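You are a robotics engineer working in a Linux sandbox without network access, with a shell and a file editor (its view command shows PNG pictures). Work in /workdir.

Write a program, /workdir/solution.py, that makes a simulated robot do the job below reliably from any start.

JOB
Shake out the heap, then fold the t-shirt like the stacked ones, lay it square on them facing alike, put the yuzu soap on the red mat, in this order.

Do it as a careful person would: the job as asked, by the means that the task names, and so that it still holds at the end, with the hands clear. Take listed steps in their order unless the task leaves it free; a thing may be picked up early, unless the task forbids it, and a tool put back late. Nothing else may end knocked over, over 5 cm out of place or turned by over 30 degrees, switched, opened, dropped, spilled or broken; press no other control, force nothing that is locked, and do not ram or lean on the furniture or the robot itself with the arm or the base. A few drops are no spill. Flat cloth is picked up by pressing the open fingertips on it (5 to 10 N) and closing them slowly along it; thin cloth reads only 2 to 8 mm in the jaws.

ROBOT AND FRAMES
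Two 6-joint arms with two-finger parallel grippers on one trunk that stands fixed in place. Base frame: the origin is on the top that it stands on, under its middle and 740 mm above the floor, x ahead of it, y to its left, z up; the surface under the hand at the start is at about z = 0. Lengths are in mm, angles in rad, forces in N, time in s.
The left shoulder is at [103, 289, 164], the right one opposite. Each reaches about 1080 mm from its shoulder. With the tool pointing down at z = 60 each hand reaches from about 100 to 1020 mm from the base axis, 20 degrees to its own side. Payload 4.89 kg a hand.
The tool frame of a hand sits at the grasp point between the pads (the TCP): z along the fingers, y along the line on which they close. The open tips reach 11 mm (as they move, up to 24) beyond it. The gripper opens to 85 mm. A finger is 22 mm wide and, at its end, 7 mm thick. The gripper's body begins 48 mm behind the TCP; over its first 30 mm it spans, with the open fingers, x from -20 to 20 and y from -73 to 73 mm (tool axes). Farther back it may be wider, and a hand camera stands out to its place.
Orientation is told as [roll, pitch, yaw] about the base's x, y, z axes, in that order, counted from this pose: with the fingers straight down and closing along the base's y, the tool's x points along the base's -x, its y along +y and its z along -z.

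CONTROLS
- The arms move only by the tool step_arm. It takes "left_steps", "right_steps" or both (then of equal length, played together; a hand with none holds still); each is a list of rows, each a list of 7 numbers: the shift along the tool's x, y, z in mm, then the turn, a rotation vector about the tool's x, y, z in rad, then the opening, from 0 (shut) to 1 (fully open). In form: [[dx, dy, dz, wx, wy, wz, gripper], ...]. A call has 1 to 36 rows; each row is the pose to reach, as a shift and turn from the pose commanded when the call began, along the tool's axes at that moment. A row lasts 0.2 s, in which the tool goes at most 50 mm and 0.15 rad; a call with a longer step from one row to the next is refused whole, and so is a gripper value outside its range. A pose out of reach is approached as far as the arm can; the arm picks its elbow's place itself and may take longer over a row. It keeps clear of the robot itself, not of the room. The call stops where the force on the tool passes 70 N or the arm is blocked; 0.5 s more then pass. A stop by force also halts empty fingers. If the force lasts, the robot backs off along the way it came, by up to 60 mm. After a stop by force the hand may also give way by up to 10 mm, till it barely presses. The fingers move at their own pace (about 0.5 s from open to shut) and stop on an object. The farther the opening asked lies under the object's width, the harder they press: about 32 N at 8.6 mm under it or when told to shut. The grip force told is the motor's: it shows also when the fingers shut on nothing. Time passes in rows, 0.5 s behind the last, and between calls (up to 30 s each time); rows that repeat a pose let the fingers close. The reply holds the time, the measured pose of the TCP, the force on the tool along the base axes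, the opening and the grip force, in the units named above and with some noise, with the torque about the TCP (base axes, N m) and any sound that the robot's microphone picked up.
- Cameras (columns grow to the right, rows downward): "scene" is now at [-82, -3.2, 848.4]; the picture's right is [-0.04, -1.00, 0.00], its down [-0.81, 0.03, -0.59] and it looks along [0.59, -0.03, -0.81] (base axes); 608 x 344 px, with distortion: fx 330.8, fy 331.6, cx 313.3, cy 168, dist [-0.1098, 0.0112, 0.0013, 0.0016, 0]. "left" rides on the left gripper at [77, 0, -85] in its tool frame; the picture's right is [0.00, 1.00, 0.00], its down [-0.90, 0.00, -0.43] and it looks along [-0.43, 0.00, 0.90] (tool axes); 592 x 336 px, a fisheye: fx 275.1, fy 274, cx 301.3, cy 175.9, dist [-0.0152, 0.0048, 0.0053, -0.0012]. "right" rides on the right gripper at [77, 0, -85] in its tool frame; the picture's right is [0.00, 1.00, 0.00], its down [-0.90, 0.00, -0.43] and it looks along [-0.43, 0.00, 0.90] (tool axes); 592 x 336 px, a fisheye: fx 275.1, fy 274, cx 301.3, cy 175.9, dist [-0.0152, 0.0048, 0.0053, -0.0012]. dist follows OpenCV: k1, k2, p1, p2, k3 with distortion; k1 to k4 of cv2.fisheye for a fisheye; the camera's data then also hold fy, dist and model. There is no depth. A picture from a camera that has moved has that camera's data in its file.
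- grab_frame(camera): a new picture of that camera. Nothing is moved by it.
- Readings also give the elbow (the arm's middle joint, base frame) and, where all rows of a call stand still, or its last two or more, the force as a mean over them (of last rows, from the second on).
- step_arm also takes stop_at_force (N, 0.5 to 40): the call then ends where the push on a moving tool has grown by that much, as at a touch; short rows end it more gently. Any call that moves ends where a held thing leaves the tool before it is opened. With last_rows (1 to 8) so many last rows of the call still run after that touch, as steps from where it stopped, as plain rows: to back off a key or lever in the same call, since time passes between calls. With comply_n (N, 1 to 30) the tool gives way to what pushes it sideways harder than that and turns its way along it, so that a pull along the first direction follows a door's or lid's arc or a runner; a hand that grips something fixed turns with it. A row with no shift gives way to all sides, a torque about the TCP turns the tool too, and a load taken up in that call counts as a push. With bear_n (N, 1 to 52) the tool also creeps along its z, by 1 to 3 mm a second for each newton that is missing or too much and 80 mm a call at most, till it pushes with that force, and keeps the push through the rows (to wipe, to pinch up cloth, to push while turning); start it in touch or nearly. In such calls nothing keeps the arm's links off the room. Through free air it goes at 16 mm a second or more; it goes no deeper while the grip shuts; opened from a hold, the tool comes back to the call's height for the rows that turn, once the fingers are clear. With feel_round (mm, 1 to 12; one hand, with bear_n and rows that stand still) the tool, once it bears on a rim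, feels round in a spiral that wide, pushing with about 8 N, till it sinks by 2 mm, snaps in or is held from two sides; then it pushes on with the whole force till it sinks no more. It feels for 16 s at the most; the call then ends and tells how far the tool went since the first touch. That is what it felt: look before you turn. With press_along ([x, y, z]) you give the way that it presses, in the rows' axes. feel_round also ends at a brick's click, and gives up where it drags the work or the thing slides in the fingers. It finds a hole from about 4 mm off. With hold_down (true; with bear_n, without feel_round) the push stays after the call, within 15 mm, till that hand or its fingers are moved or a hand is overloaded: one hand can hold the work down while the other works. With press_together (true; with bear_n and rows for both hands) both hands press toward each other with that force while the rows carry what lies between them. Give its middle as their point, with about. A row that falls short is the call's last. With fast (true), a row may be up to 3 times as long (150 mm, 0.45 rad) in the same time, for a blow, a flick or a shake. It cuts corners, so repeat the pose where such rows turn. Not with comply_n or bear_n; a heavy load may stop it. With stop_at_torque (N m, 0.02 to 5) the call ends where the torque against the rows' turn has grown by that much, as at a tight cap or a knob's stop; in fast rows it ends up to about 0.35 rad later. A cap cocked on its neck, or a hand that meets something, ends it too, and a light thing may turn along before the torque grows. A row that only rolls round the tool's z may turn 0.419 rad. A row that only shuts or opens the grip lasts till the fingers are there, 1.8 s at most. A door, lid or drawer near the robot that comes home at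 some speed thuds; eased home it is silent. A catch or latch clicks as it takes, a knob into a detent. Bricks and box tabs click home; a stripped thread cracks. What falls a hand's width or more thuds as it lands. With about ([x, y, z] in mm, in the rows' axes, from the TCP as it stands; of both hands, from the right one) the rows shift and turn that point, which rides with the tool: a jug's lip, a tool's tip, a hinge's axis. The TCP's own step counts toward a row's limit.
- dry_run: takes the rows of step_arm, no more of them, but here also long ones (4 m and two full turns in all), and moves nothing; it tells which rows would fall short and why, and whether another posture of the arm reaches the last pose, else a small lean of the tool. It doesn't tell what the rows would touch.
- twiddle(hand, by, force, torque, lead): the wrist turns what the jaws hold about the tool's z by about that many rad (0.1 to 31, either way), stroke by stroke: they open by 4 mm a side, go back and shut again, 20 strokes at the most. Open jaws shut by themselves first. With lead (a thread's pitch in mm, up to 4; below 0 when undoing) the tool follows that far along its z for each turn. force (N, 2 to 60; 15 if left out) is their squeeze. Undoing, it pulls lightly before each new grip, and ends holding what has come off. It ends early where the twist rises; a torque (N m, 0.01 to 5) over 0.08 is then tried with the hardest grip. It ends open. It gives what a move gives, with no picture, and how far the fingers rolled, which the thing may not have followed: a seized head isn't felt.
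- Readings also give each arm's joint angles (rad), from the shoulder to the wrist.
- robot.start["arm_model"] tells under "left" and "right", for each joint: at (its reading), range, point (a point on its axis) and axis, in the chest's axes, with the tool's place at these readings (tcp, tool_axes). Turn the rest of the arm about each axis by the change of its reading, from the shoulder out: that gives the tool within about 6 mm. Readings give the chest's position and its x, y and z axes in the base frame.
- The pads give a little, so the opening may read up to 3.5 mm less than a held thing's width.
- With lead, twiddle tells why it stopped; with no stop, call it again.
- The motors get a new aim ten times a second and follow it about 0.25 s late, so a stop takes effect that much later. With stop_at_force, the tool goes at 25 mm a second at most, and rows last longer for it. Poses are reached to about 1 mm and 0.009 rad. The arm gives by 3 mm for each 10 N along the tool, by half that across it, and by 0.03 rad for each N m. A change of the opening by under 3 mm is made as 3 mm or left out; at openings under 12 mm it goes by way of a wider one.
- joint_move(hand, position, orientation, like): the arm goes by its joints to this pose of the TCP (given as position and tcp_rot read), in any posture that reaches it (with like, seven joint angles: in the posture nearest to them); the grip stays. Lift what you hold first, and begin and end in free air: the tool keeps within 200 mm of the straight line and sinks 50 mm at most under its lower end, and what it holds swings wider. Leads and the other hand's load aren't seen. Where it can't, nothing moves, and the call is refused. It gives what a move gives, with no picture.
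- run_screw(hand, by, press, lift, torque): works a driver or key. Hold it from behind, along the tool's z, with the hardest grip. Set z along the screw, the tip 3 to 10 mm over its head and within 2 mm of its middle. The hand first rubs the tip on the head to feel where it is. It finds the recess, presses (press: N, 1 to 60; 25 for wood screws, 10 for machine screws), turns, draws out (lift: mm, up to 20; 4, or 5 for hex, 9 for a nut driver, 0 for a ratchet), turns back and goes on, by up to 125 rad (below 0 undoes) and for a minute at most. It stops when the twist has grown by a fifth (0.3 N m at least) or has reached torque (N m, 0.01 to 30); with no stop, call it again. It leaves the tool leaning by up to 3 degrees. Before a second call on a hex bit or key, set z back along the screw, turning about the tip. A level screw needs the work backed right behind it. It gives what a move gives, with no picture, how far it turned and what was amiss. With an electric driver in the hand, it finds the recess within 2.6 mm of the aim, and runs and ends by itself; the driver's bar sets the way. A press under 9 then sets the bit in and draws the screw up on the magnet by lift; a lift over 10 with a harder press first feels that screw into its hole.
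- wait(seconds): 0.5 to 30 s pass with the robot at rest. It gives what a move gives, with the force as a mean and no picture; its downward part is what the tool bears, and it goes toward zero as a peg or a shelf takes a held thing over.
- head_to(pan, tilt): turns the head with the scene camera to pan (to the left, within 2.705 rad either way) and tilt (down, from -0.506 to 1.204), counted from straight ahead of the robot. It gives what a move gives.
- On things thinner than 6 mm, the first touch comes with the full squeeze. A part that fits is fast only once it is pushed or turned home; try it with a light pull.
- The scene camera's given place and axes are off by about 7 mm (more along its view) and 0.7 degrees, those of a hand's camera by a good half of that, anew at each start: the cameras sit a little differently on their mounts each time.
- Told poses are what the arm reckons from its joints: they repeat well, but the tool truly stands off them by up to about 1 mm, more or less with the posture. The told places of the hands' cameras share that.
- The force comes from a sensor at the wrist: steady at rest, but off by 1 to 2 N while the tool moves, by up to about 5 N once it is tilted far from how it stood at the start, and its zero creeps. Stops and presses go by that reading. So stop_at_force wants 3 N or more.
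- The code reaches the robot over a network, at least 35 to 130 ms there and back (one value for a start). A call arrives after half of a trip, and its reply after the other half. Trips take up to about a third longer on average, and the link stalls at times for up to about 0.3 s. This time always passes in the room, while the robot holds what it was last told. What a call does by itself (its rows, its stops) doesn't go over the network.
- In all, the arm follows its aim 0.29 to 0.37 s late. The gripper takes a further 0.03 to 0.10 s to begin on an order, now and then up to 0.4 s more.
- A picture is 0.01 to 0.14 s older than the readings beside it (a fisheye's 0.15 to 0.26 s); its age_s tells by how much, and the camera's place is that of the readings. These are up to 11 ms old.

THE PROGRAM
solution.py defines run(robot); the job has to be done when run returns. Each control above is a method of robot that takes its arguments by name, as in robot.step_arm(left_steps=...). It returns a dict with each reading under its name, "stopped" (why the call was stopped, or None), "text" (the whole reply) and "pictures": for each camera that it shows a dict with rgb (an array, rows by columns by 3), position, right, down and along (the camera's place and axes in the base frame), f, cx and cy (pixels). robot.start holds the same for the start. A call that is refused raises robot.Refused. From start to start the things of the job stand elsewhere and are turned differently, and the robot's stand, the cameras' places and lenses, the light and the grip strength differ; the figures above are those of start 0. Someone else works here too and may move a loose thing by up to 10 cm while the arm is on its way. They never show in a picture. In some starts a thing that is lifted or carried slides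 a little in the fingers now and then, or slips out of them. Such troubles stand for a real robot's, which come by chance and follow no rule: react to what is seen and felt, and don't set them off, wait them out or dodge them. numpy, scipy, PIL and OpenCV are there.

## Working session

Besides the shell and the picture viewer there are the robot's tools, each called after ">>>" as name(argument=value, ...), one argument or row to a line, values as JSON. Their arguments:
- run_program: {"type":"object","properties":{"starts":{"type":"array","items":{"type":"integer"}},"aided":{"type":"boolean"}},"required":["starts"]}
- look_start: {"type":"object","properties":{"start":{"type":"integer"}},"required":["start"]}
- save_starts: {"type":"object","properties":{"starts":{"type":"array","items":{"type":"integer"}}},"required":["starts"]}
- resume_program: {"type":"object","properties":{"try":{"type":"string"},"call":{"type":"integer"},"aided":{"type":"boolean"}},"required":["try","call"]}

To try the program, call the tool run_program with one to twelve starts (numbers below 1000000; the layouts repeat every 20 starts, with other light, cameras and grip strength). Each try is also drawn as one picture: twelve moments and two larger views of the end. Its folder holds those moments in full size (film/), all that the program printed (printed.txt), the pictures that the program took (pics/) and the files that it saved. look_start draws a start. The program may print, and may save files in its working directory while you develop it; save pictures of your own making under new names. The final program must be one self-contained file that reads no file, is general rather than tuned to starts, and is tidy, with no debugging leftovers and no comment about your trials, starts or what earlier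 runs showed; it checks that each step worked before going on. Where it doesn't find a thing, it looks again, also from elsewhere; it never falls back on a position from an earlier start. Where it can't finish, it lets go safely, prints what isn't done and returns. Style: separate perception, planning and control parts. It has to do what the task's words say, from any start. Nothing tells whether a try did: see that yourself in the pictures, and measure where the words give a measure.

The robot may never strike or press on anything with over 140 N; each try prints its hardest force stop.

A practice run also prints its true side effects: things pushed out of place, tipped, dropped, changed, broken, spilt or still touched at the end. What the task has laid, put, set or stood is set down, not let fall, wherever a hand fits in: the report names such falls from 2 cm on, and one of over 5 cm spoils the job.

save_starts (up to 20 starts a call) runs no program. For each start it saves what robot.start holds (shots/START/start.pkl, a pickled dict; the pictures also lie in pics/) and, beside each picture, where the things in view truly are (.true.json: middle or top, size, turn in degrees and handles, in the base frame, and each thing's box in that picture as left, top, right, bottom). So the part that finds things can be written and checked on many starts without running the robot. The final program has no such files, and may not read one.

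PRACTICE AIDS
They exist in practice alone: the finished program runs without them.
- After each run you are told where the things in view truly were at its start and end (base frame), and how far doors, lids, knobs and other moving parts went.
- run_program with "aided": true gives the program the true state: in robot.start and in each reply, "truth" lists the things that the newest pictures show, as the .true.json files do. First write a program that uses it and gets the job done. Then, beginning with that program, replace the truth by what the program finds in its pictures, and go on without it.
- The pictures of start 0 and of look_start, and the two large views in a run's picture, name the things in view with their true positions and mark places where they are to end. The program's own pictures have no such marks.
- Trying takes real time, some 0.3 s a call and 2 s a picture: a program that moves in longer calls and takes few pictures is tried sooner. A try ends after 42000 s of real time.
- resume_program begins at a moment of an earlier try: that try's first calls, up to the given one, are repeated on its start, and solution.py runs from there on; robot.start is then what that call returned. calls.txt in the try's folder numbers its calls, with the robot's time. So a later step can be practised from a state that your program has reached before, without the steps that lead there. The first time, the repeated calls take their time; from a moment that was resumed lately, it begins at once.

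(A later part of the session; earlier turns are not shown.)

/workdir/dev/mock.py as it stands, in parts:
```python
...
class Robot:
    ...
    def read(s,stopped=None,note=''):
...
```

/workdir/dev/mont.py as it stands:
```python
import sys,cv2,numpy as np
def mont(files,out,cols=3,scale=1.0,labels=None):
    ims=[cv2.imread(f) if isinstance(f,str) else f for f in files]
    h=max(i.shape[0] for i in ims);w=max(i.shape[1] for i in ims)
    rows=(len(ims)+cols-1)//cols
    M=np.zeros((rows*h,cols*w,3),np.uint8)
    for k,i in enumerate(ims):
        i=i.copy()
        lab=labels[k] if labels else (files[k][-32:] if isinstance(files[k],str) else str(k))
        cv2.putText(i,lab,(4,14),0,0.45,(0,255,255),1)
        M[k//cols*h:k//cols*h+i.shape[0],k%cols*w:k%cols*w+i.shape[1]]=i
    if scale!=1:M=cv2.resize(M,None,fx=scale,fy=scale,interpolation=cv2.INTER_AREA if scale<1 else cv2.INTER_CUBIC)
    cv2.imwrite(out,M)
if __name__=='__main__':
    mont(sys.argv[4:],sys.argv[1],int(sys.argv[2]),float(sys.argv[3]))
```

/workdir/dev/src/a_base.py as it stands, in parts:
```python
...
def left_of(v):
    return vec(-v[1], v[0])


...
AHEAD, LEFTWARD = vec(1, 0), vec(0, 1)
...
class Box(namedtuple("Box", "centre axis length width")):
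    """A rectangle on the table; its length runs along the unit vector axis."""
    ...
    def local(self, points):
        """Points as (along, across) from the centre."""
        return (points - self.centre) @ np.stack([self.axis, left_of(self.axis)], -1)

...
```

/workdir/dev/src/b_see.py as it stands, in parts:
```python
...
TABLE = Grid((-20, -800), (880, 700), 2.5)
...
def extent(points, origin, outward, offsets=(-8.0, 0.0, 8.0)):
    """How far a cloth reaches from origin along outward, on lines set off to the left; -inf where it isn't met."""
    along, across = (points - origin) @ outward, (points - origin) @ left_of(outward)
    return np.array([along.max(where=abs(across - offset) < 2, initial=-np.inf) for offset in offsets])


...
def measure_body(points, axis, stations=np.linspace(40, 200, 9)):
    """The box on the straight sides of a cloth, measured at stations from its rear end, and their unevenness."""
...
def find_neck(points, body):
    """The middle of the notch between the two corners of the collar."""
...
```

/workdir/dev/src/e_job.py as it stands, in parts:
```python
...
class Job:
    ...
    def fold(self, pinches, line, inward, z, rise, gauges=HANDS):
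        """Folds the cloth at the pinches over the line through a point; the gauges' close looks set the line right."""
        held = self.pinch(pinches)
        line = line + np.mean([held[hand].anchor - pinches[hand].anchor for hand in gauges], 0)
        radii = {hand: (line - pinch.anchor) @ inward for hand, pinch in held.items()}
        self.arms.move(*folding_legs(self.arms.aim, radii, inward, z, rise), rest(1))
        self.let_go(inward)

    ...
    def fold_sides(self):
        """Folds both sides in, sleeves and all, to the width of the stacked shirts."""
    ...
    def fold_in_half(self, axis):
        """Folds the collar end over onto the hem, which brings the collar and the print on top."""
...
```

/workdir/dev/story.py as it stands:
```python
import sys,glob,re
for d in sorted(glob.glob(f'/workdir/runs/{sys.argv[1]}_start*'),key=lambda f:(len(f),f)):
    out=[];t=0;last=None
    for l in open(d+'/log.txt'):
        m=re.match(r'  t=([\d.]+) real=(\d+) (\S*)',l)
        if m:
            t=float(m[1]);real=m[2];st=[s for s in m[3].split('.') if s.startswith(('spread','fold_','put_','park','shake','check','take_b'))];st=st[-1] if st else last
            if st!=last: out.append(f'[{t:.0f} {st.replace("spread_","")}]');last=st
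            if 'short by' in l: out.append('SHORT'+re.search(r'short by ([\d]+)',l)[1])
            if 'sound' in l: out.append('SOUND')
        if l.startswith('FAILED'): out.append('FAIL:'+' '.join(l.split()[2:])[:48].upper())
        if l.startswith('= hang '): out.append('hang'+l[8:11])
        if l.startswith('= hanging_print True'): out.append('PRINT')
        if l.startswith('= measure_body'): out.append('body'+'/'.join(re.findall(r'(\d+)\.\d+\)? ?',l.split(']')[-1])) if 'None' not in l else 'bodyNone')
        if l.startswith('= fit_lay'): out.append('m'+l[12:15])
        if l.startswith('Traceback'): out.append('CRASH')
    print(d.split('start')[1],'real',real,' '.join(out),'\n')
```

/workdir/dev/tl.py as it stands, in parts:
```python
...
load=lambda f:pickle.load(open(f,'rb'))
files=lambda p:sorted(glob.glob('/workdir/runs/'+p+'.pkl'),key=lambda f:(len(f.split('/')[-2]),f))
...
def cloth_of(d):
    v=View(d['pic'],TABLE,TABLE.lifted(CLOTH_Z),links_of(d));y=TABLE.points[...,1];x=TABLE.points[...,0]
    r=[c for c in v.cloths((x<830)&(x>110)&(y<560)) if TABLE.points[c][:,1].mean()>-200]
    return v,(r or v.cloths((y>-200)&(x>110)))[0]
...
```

View /workdir/dev/a.png

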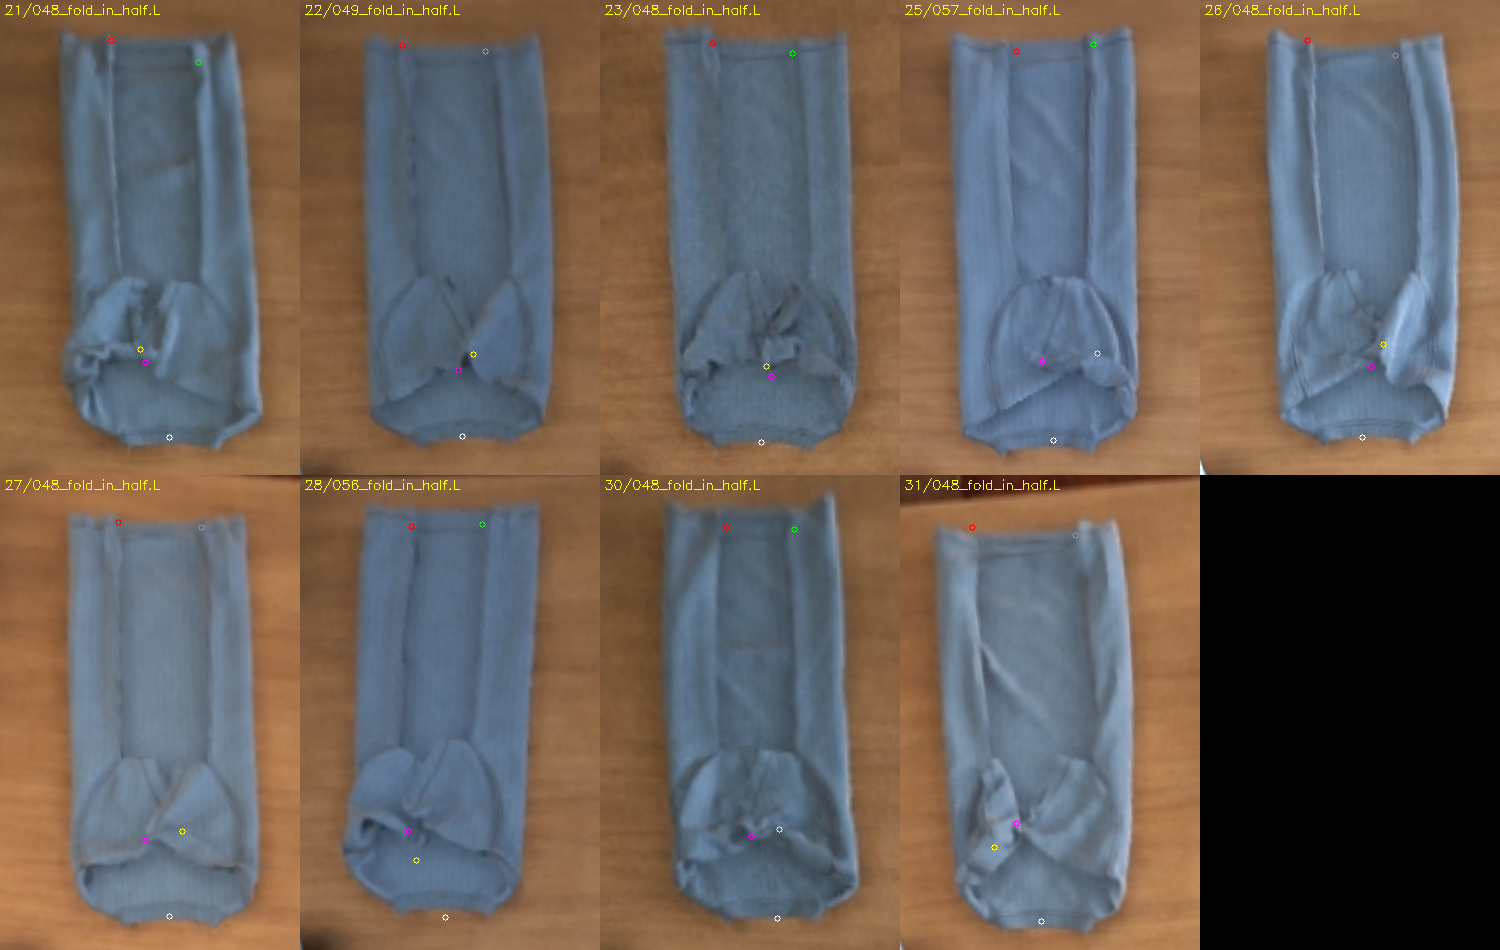

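View /workdir/dev/b.png

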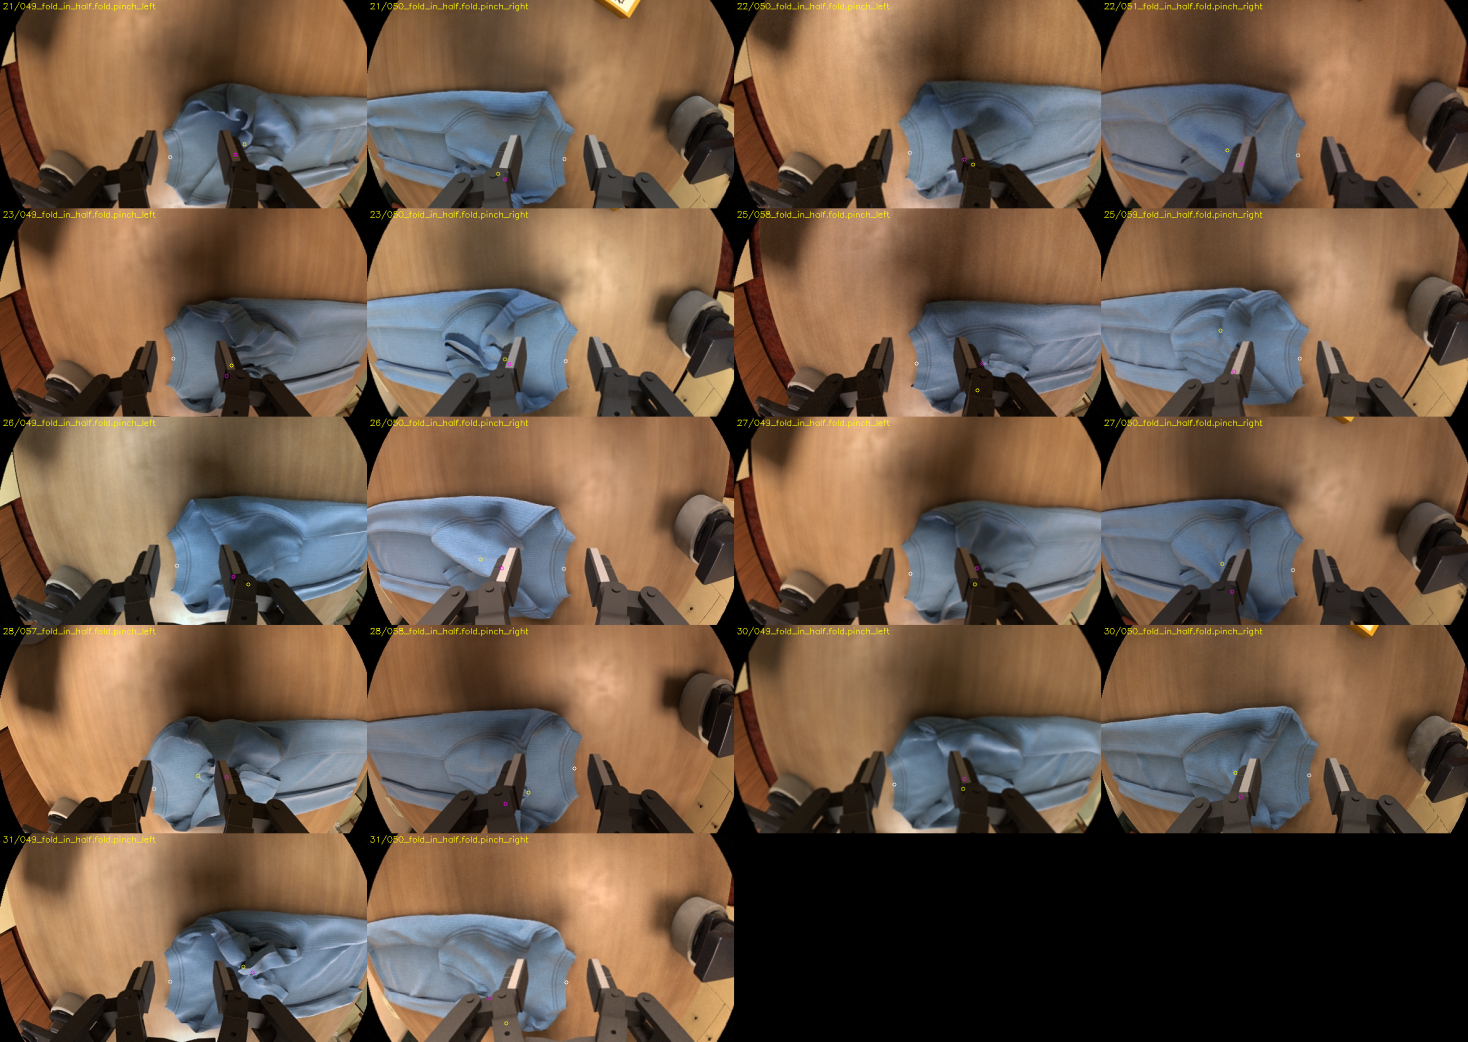

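```bash
cd /workdir/dev; set -f; python3 pv.py a.png 3 1 plan:170:-210:740:390:1.25:4 '011_start2[123670]/d03[23]_fold_sides.look_at_shirt_scene' '011_start25/d041*' '011_start28/d040*' '011_start3[01]/d032*'; python3 pv.py b.png 4 0.62 '011_start2[1237]/d03[45]_fold_sides.fold.pinch_left' '011_start2[1237]/d03[34]_fold_sides.fold.pinch_left' '011_start28/d041*' '011_start3[01]/d033*'  '011_start2[137]/d042*' '011_start28/d050*' '011_start3[01]/d042*'
```

```text
(no output)
```

View /workdir/dev/a.png

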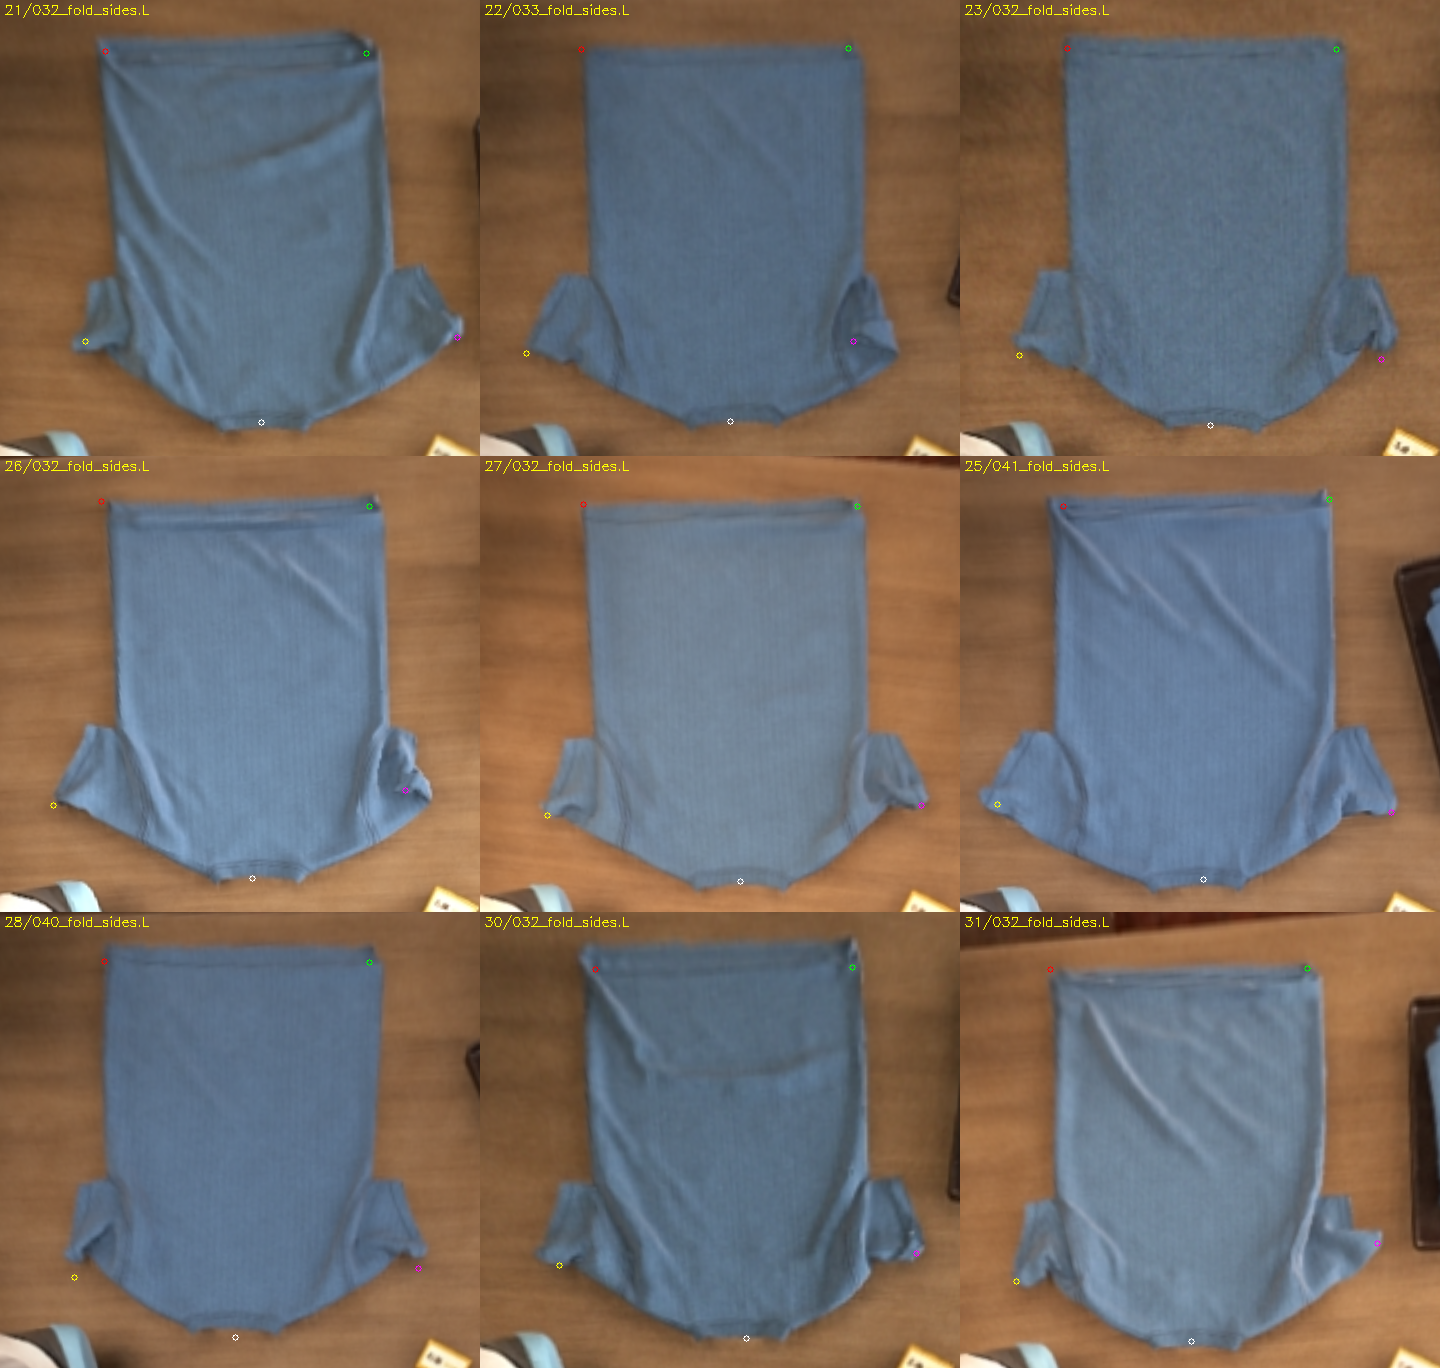

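View /workdir/dev/b.png

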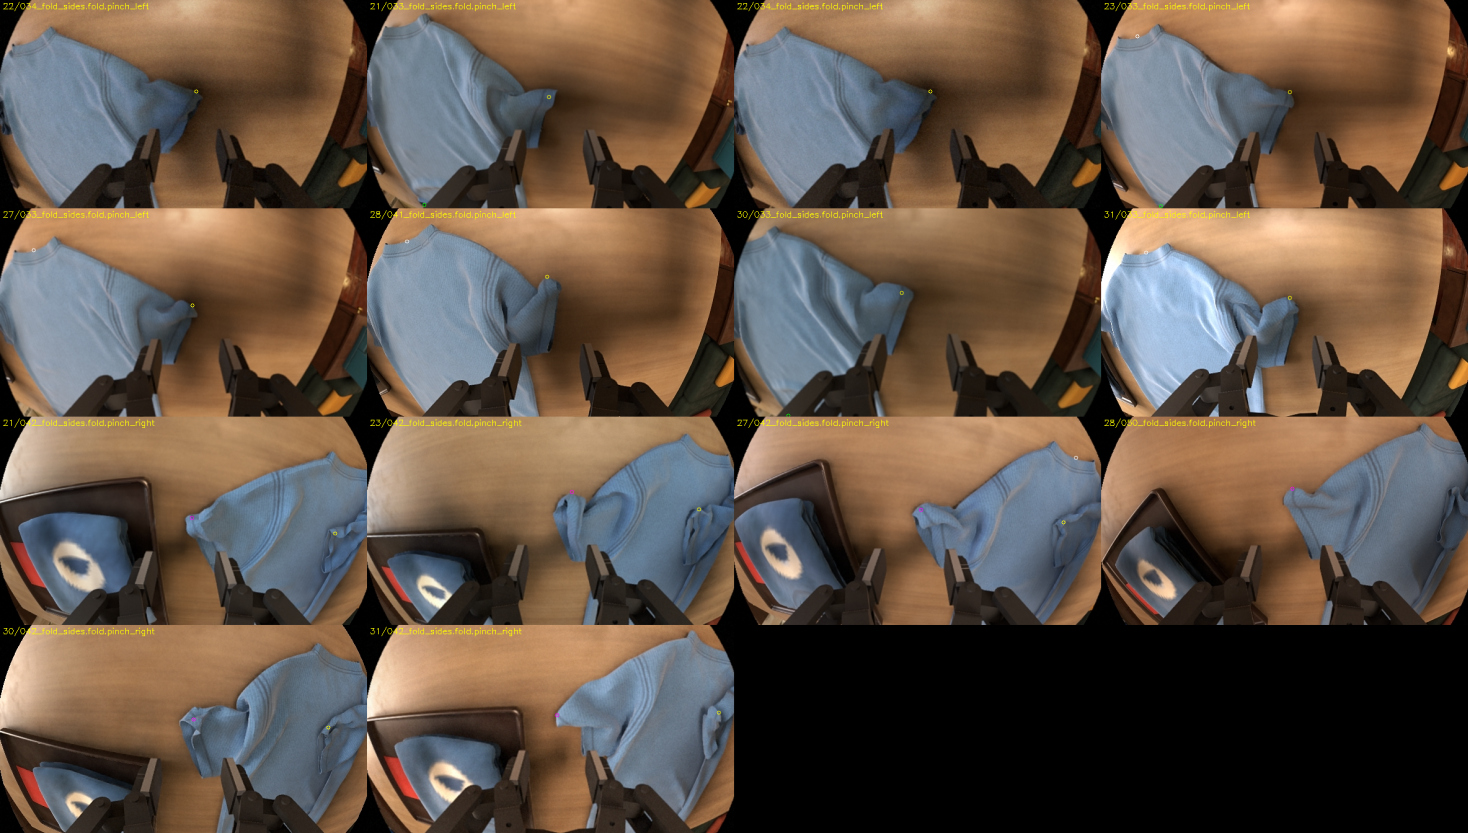

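```bash
cd /workdir/dev; python3 story.py 011; set -f; python3 t9.py a.png '011_start24/*spread_further.look*' '011_start34/*spread_further.look*' '011_start20/*spread_further.look*' '011_start25/*spread_further.look*' '011_start28/*spread_further.look*'; python3 pv.py b.png 4 0.6 '011_start24/*hang_scene' '011_start24/*trail_scene'
```

```text
20 real 3477 [9 park_soap] [36 shake_out] [39 across] hang526 [92 further] m.94 [97 by_sleeves] hang513 [120 further] m.95 [123 by_hem] hang329 PRINT SHORT60 FAIL:A HAND DID NOT GET WHERE IT WAS SENT [139 put_down] [150 shake_out] [152 across] hang560 [209 further] m.97 [213 by_sleeves] hang517 [234 further] m.96 [237 by_hem] hang325 PRINT SHORT56 FAIL:A HAND DID NOT GET WHERE IT WAS SENT [253 put_down] 

21 real 2561 [7 park_soap] [33 shake_out] [35 across] hang569 [84 further] m.98 [87 by_sleeves] hang512 [109 further] m.96 [112 by_hem] hang330 [135 fold_sides] body483/343/7 [166 fold_in_half] body484/215/22 [184 put_on_stack] body255/229/9 [209 check_pile] [212 put_soap_on_mat] 

22 real 3287 [7 park_soap] [34 shake_out] [37 across] hang545 [87 further] m.92 [90 across] hang513 [129 further] m.95 [132 by_hem] hang343 [154 fold_sides] body465/345/5 [183 fold_in_half] body469/217/12 [200 put_on_stack] body242/227/17 [224 check_pile] [233 take_back] FAIL:THE SHIRT DID NOT LIE SQUARE ON THE STACK [237 put_down] FAIL:SHIRT DID NOT LIE SQUARE ON THE STACK 

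23 real 2510 [6 park_soap] [32 shake_out] [34 across] hang561 [82 further] m.96 [85 by_sleeves] hang507 [106 further] m.96 [109 by_hem] hang327 [130 fold_sides] body478/347/5 [158 fold_in_half] body481/215/5 [177 put_on_stack] body247/227/15 [201 check_pile] [203 put_soap_on_mat] 

24 real 3493 [6 park_soap] [31 shake_out] [34 across] hang528 [83 further] m.94 [85 across] hang475 [121 further] m.86 [124 across] hang536 [159 further] m.96 [161 across] hang506 [200 further] m.82 [202 across] hang531 [237 further] m.92 [239 across] 

25 real 3576 [8 park_soap] [36 shake_out] [39 across] hang518 [90 further] m.76 [92 shake_out] [94 across] hang552 [152 further] m.96 [156 by_sleeves] hang479 [179 further] m.96 [182 by_hem] hang332 [205 fold_sides] body484/345/2 [236 fold_in_half] body486/215/7 [253 put_on_stack] body249/227/7 [278 check_pile] [281 put_soap_on_mat] 

26 real 2940 [9 park_soap] [36 shake_out] [39 across] hang551 [88 further] m.96 [91 by_sleeves] hang485 [114 further] m.93 [117 by_hem] hang334 [139 fold_sides] body466/340/5 [171 fold_in_half] body468/217/20 [188 put_on_stack] body234/228/19 FAIL:THE JAWS DID NOT GET HOLD OF THE CLOTH [213 put_down] FAIL:JAWS DID NOT GET HOLD OF THE CLOTH 

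27 real 3121 [9 park_soap] [37 shake_out] [40 across] hang544 [91 further] m.96 [94 by_sleeves] hang496 [116 further] m.96 [119 by_hem] hang335 [141 fold_sides] body474/345/5 [170 fold_in_half] body477/217/12 [187 put_on_stack] body247/240/15 [224 check_pile] [227 put_soap_on_mat] 

28 real 3411 [7 park_soap] FAIL:STOPPED IN ROW 18 (LEFT HAND): THE HELD THING LE [48 shake_out] [50 across] hang451 [100 further] m.97 [102 across] hang565 [139 further] m.96 [142 by_sleeves] hang517 [164 further] m.96 [167 by_hem] hang333 [189 fold_sides] body475/342/5 [219 fold_in_half] body478/207/7 [236 put_on_stack] body237/222/10 [260 check_pile] [263 put_soap_on_mat] 

30 real 3294 [9 park_soap] [35 shake_out] [38 across] hang502 [88 further] m.92 [91 by_sleeves] hang483 [117 further] m.97 [120 by_hem] hang334 [142 fold_sides] body486/345/9 [173 fold_in_half] body488/212/9 [191 put_on_stack] body236/232/7 [222 check_pile] [230 take_back] FAIL:THE SHIRT DID NOT LIE SQUARE ON THE STACK [235 put_down] FAIL:SHIRT DID NOT LIE SQUARE ON THE STACK 

31 real 3305 [6 park_soap] [34 shake_out] [36 across] hang509 [86 further] m.95 [89 by_sleeves] hang522 [111 further] m.95 [114 by_hem] hang329 [136 fold_sides] body469/332/5 [165 fold_in_half] body472/222/22 [183 put_on_stack] body239/238/9 [214 check_pile] [230 take_back] FAIL:THE SHIRT DID NOT LIE SQUARE ON THE STACK [234 put_down] FAIL:SHIRT DID NOT LIE SQUARE ON THE STACK 

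34 real 3516 [9 park_soap] [37 shake_out] [40 across] hang522 [91 further] m.94 [95 across] hang508 [132 further] m.97 [135 by_hem] hang342 PRINT SHORT60 FAIL:A HAND DID NOT GET WHERE IT WAS SENT [150 put_down] [162 shake_out] [164 across] hang452 [213 further] m.90 [216 across] hang519 [253 further] m.95 [256 by_hem] 

0.10040283203125
```

View /workdir/dev/a.png

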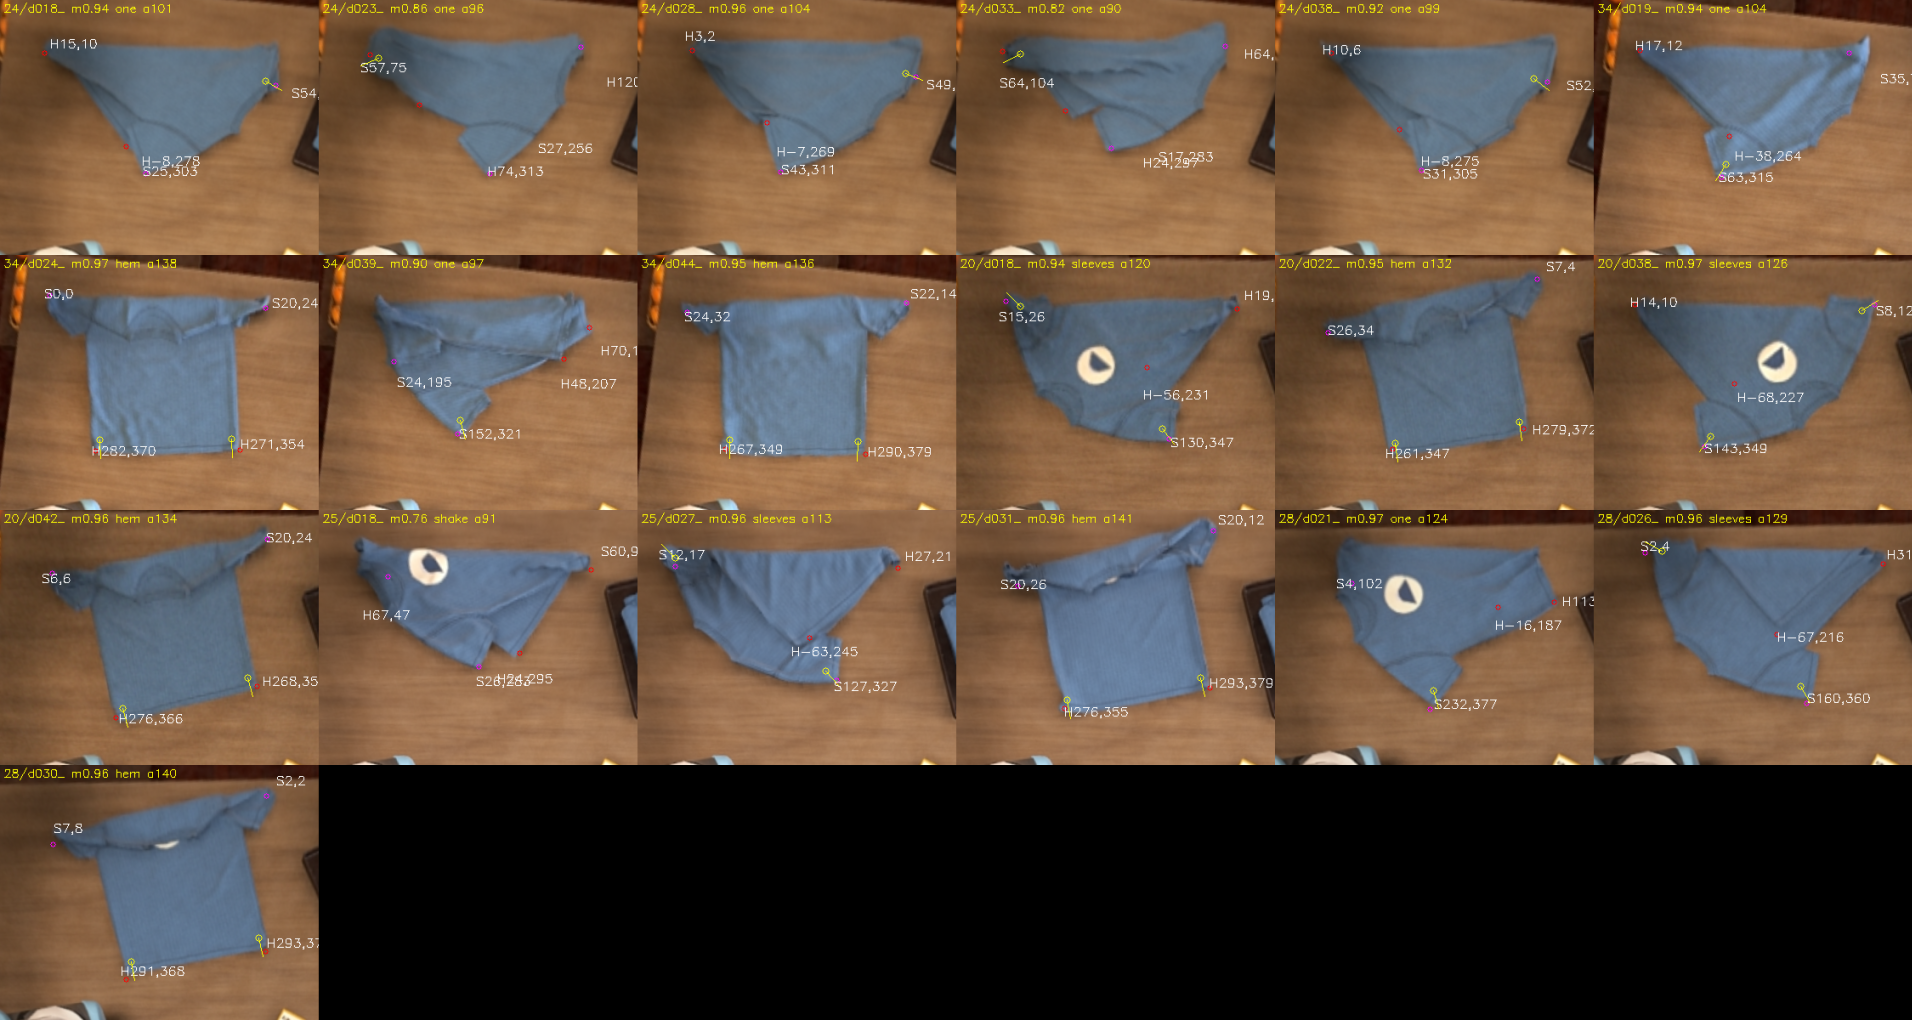

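View /workdir/dev/b.png

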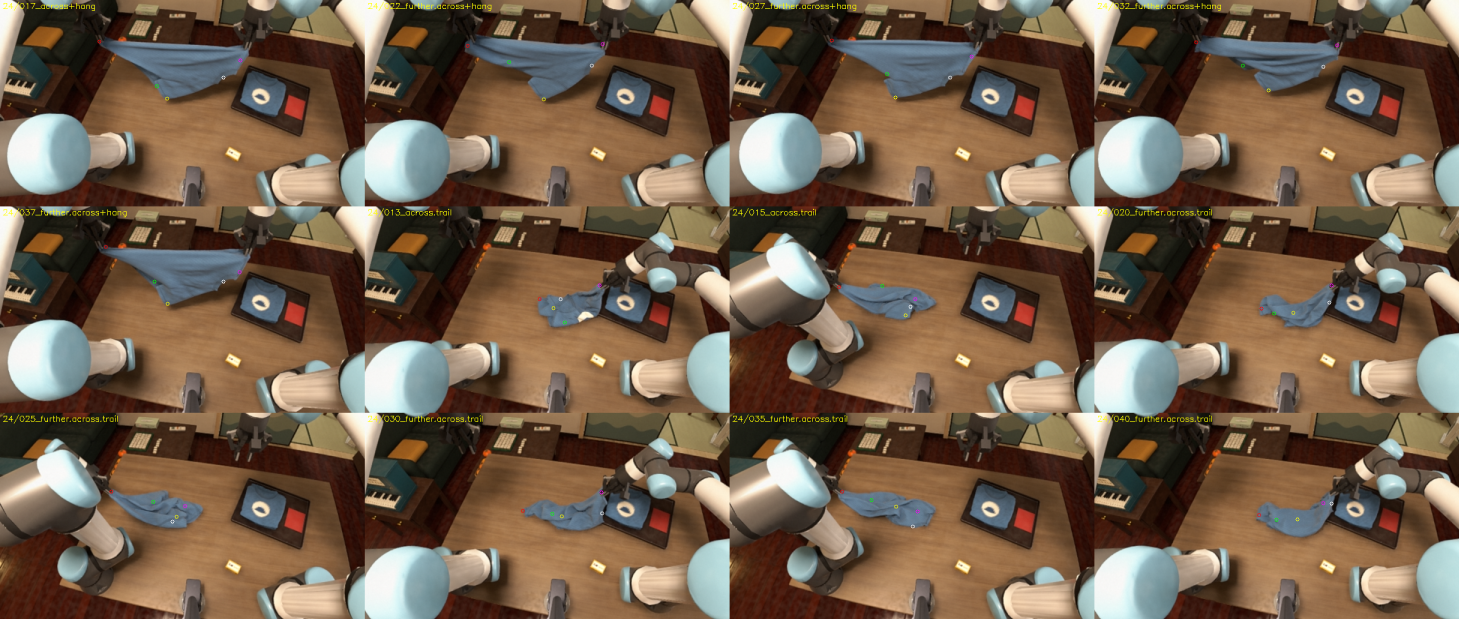

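```bash
cd /workdir/dev; grep -il 'held thing' ../runs/*/log.txt | while read f; do echo $f $(grep -i 'held thing' $f | cut -c1-90 | head -2); done; cat > t.py <<'E'
from tl import *
exec(open('src/c_plan.py').read())
for s in (21,22,23,25,26,27,28,30,31):
    fs=files(f'011_start{s}/*fold_sides.look_at_shirt_scene');d=load(fs[0]);t=d['truth']['blue t-shirt']
    v,c=cloth_of(d);P=TABLE.points[c];body,_=measure_body(P,-AHEAD);n=find_neck(P,body)
    N=Box(n,body.axis,0,0)
    H=[load(f)['reading'] for f in files(f'011_start{s}/*fold_sides.fold+held_left')]
    D=[load(f)['reading'] for f in files(f'011_start{s}/*fold_sides.fold.let_go+down_left')]
    e=load(files(f'011_start{s}/*fold_in_half.look_at_shirt_scene')[0]);v,c=cloth_of(e);Q=TABLE.points[c]
    st=np.array([30,50,80,120,180,250,320,390,450.])
    print(s,'neck off',body.local(n)[1].round(),'true neck',N.local(np.array(t['neck'][:2])),'tips',*N.local(np.array(t['own_corners'])[[3,2],:2]).round(),'held',N.local(np.array(H[0]['left_position'][:2])).round(),N.local(np.array(H[1]['right_position'][:2])).round(),'hem held',N.local(np.array(H[0]['right_position'][:2])).round(),N.local(np.array(H[1]['left_position'][:2])).round())
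    print('      strip left',extent(Q,n,-left_of(body.axis),-st).round(),'right',extent(Q,n,left_of(body.axis),st).round(),'tips',*N.local(np.array(e['truth']['blue t-shirt']['own_corners'])[[3,2,0,1],:2]).round())
E
python3 t.py
```

```text
../runs/005_start2/log.txt t=164.3 real=2694 l:[307. 132. 59.] F[-0. -1. 0.] w2.3 r:[356. -27. 59.] F[ 1. -0. 0
../runs/005_start3/log.txt t=15.9 real=28 l:[487. 395. 70.] F[ 0. 1. -0.] w32.8 r:[ 400. -330. 380.] F[ 0. 0. -
../runs/005_start8/log.txt t=14.5 real=25 l:[572. 471. 70.] F[-1. 0. 0.] w33.3 r:[ 400. -330. 380.] F[ 0. -0. -
../runs/007_start14/log.txt t=264.4 real=4567 spread_by_hem.hang l:[430. 299. 512.] F[-0. 0. 1.] w0.0 r:[430. -80. FAILED spread_by_hem.hang stopped in row 1 (left hand): the held thing left the tool; the
../runs/007_start19/log.txt t=25.0 real=104 park_soap.move_soap l:[ 182. -143. 47.] F[ 0. -0. 1.] w32.4 r:[ 400. FAILED park_soap.move_soap stopped in row 30 (left hand): the held thing left the tool; th
../runs/011_start28/log.txt t=22.3 real=41 park_soap.move_soap l:[302. 219. 48.] F[-0. 1. 0.] w32.0 r:[ 399. -130 FAILED park_soap.move_soap stopped in row 18 (left hand): the held thing left the tool; th
21 neck off -10.0 true neck [-4.3  1.9] tips [-123. -210.] [-92. 254.] held [-133. -198.] [-99. 239.] hem held [-479. -132.] [-463.  155.]
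      strip left [ 94. 108. 115. 117. 103.  97.  99.  98.  94.] right [109. 110. 110. 113. 116. 116. 117. 117. 115.] tips [-116.  -28.] [-100.  -24.] [-489.  -34.] [-454.   69.]
22 neck off 0.0 true neck [ 0.8 -3.8] tips [ -92. -256.] [-94. 152.] held [-101. -234.] [-66. 174.] hem held [-459. -157.] [-454.  141.]
      strip left [109. 109. 110. 109. 110. 110. 108. 106. 105.] right [ 96. 101. 105. 108. 110. 112. 112. 109. 105.] tips [-100.   14.] [-81.  -4.] [-473.  -61.] [-463.   39.]
23 neck off -3.0 true neck [ 1.9 -1.4] tips [ -92. -238.] [-76. 214.] held [-110. -219.] [-100.  212.] hem held [-467. -149.] [-460.  150.]
      strip left [ 92.  97. 101. 100. 101. 104. 102. 103. 101.] right [101. 109. 114. 115. 114. 111. 113. 112. 114.] tips [-90.   8.] [-79.  13.] [-479.  -48.] [-465.   49.]
25 neck off -3.0 true neck [-5.8  8.1] tips [-105. -248.] [-85. 245.] held [-110. -226.] [-102.  234.] hem held [-471. -137.] [-465.  158.]
      strip left [101. 101. 103. 102. 101. 102. 106. 105. 104.] right [101. 107. 110. 110. 109. 110. 112. 113. 112.] tips [-110.   63.] [-102.   -3.] [-475.  -28.] [-481.   65.]
26 neck off 0.0 true neck [ 3.  -7.5] tips [ -96. -252.] [-101.  187.] held [-110. -238.] [-66. 174.] hem held [-463. -157.] [-457.  141.]
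      strip left [105. 104. 106. 107. 105. 108. 108. 108. 106.] right [ 95.  96. 104. 108. 110. 115. 117. 112. 104.] tips [-111.   21.] [-85.   5.] [-479.  -57.] [-457.   47.]
27 neck off 5.0 true neck [-2.7 -0. ] tips [ -94. -238.] [-90. 230.] held [-106. -217.] [-106.  219.] hem held [-467. -157.] [-463.  138.]
      strip left [105. 112. 116. 115. 110. 113. 111. 108. 106.] right [ 97. 103. 107. 108. 107. 105. 107. 104. 104.] tips [-106.   16.] [-98. -28.] [-480.  -47.] [-470.   52.]
28 neck off -0.0 true neck [11.5  4.8] tips [ -55. -199.] [-83. 231.] held [ -78. -189.] [-105.  218.] hem held [-443. -159.] [-460.  137.]
      strip left [102. 115. 121. 115. 110. 110. 112. 112. 109.] right [ 88.  93.  94.  95.  96.  96.  98.  98. 101.] tips [-56. -33.] [-91. -43.] [-457.  -53.] [-462.   32.]
30 neck off 3.0 true neck [ 5.6 10. ] tips [ -94. -220.] [-92. 226.] held [-103. -207.] [-99. 220.] hem held [-463. -145.] [-461.  147.]
      strip left [100. 112. 111. 109. 112. 115. 114. 109. 107.] right [105. 108. 107. 101. 101. 101. 101. 101.  98.] tips [-102.   16.] [-96. -18.] [-466.  -34.] [-461.   48.]
31 neck off -8.0 true neck [-5.   4.3] tips [ -83. -213.] [-123.  238.] held [-105. -199.] [-137.  222.] hem held [-464. -146.] [-464.  149.]
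      strip left [ 83.  95.  97. 101. 103. 109. 111. 112. 114.] right [100. 105. 111. 114. 115. 118. 117. 113. 106.] tips [-96. -50.] [-123.  -23.] [-479.  -70.] [-468.   53.]
```

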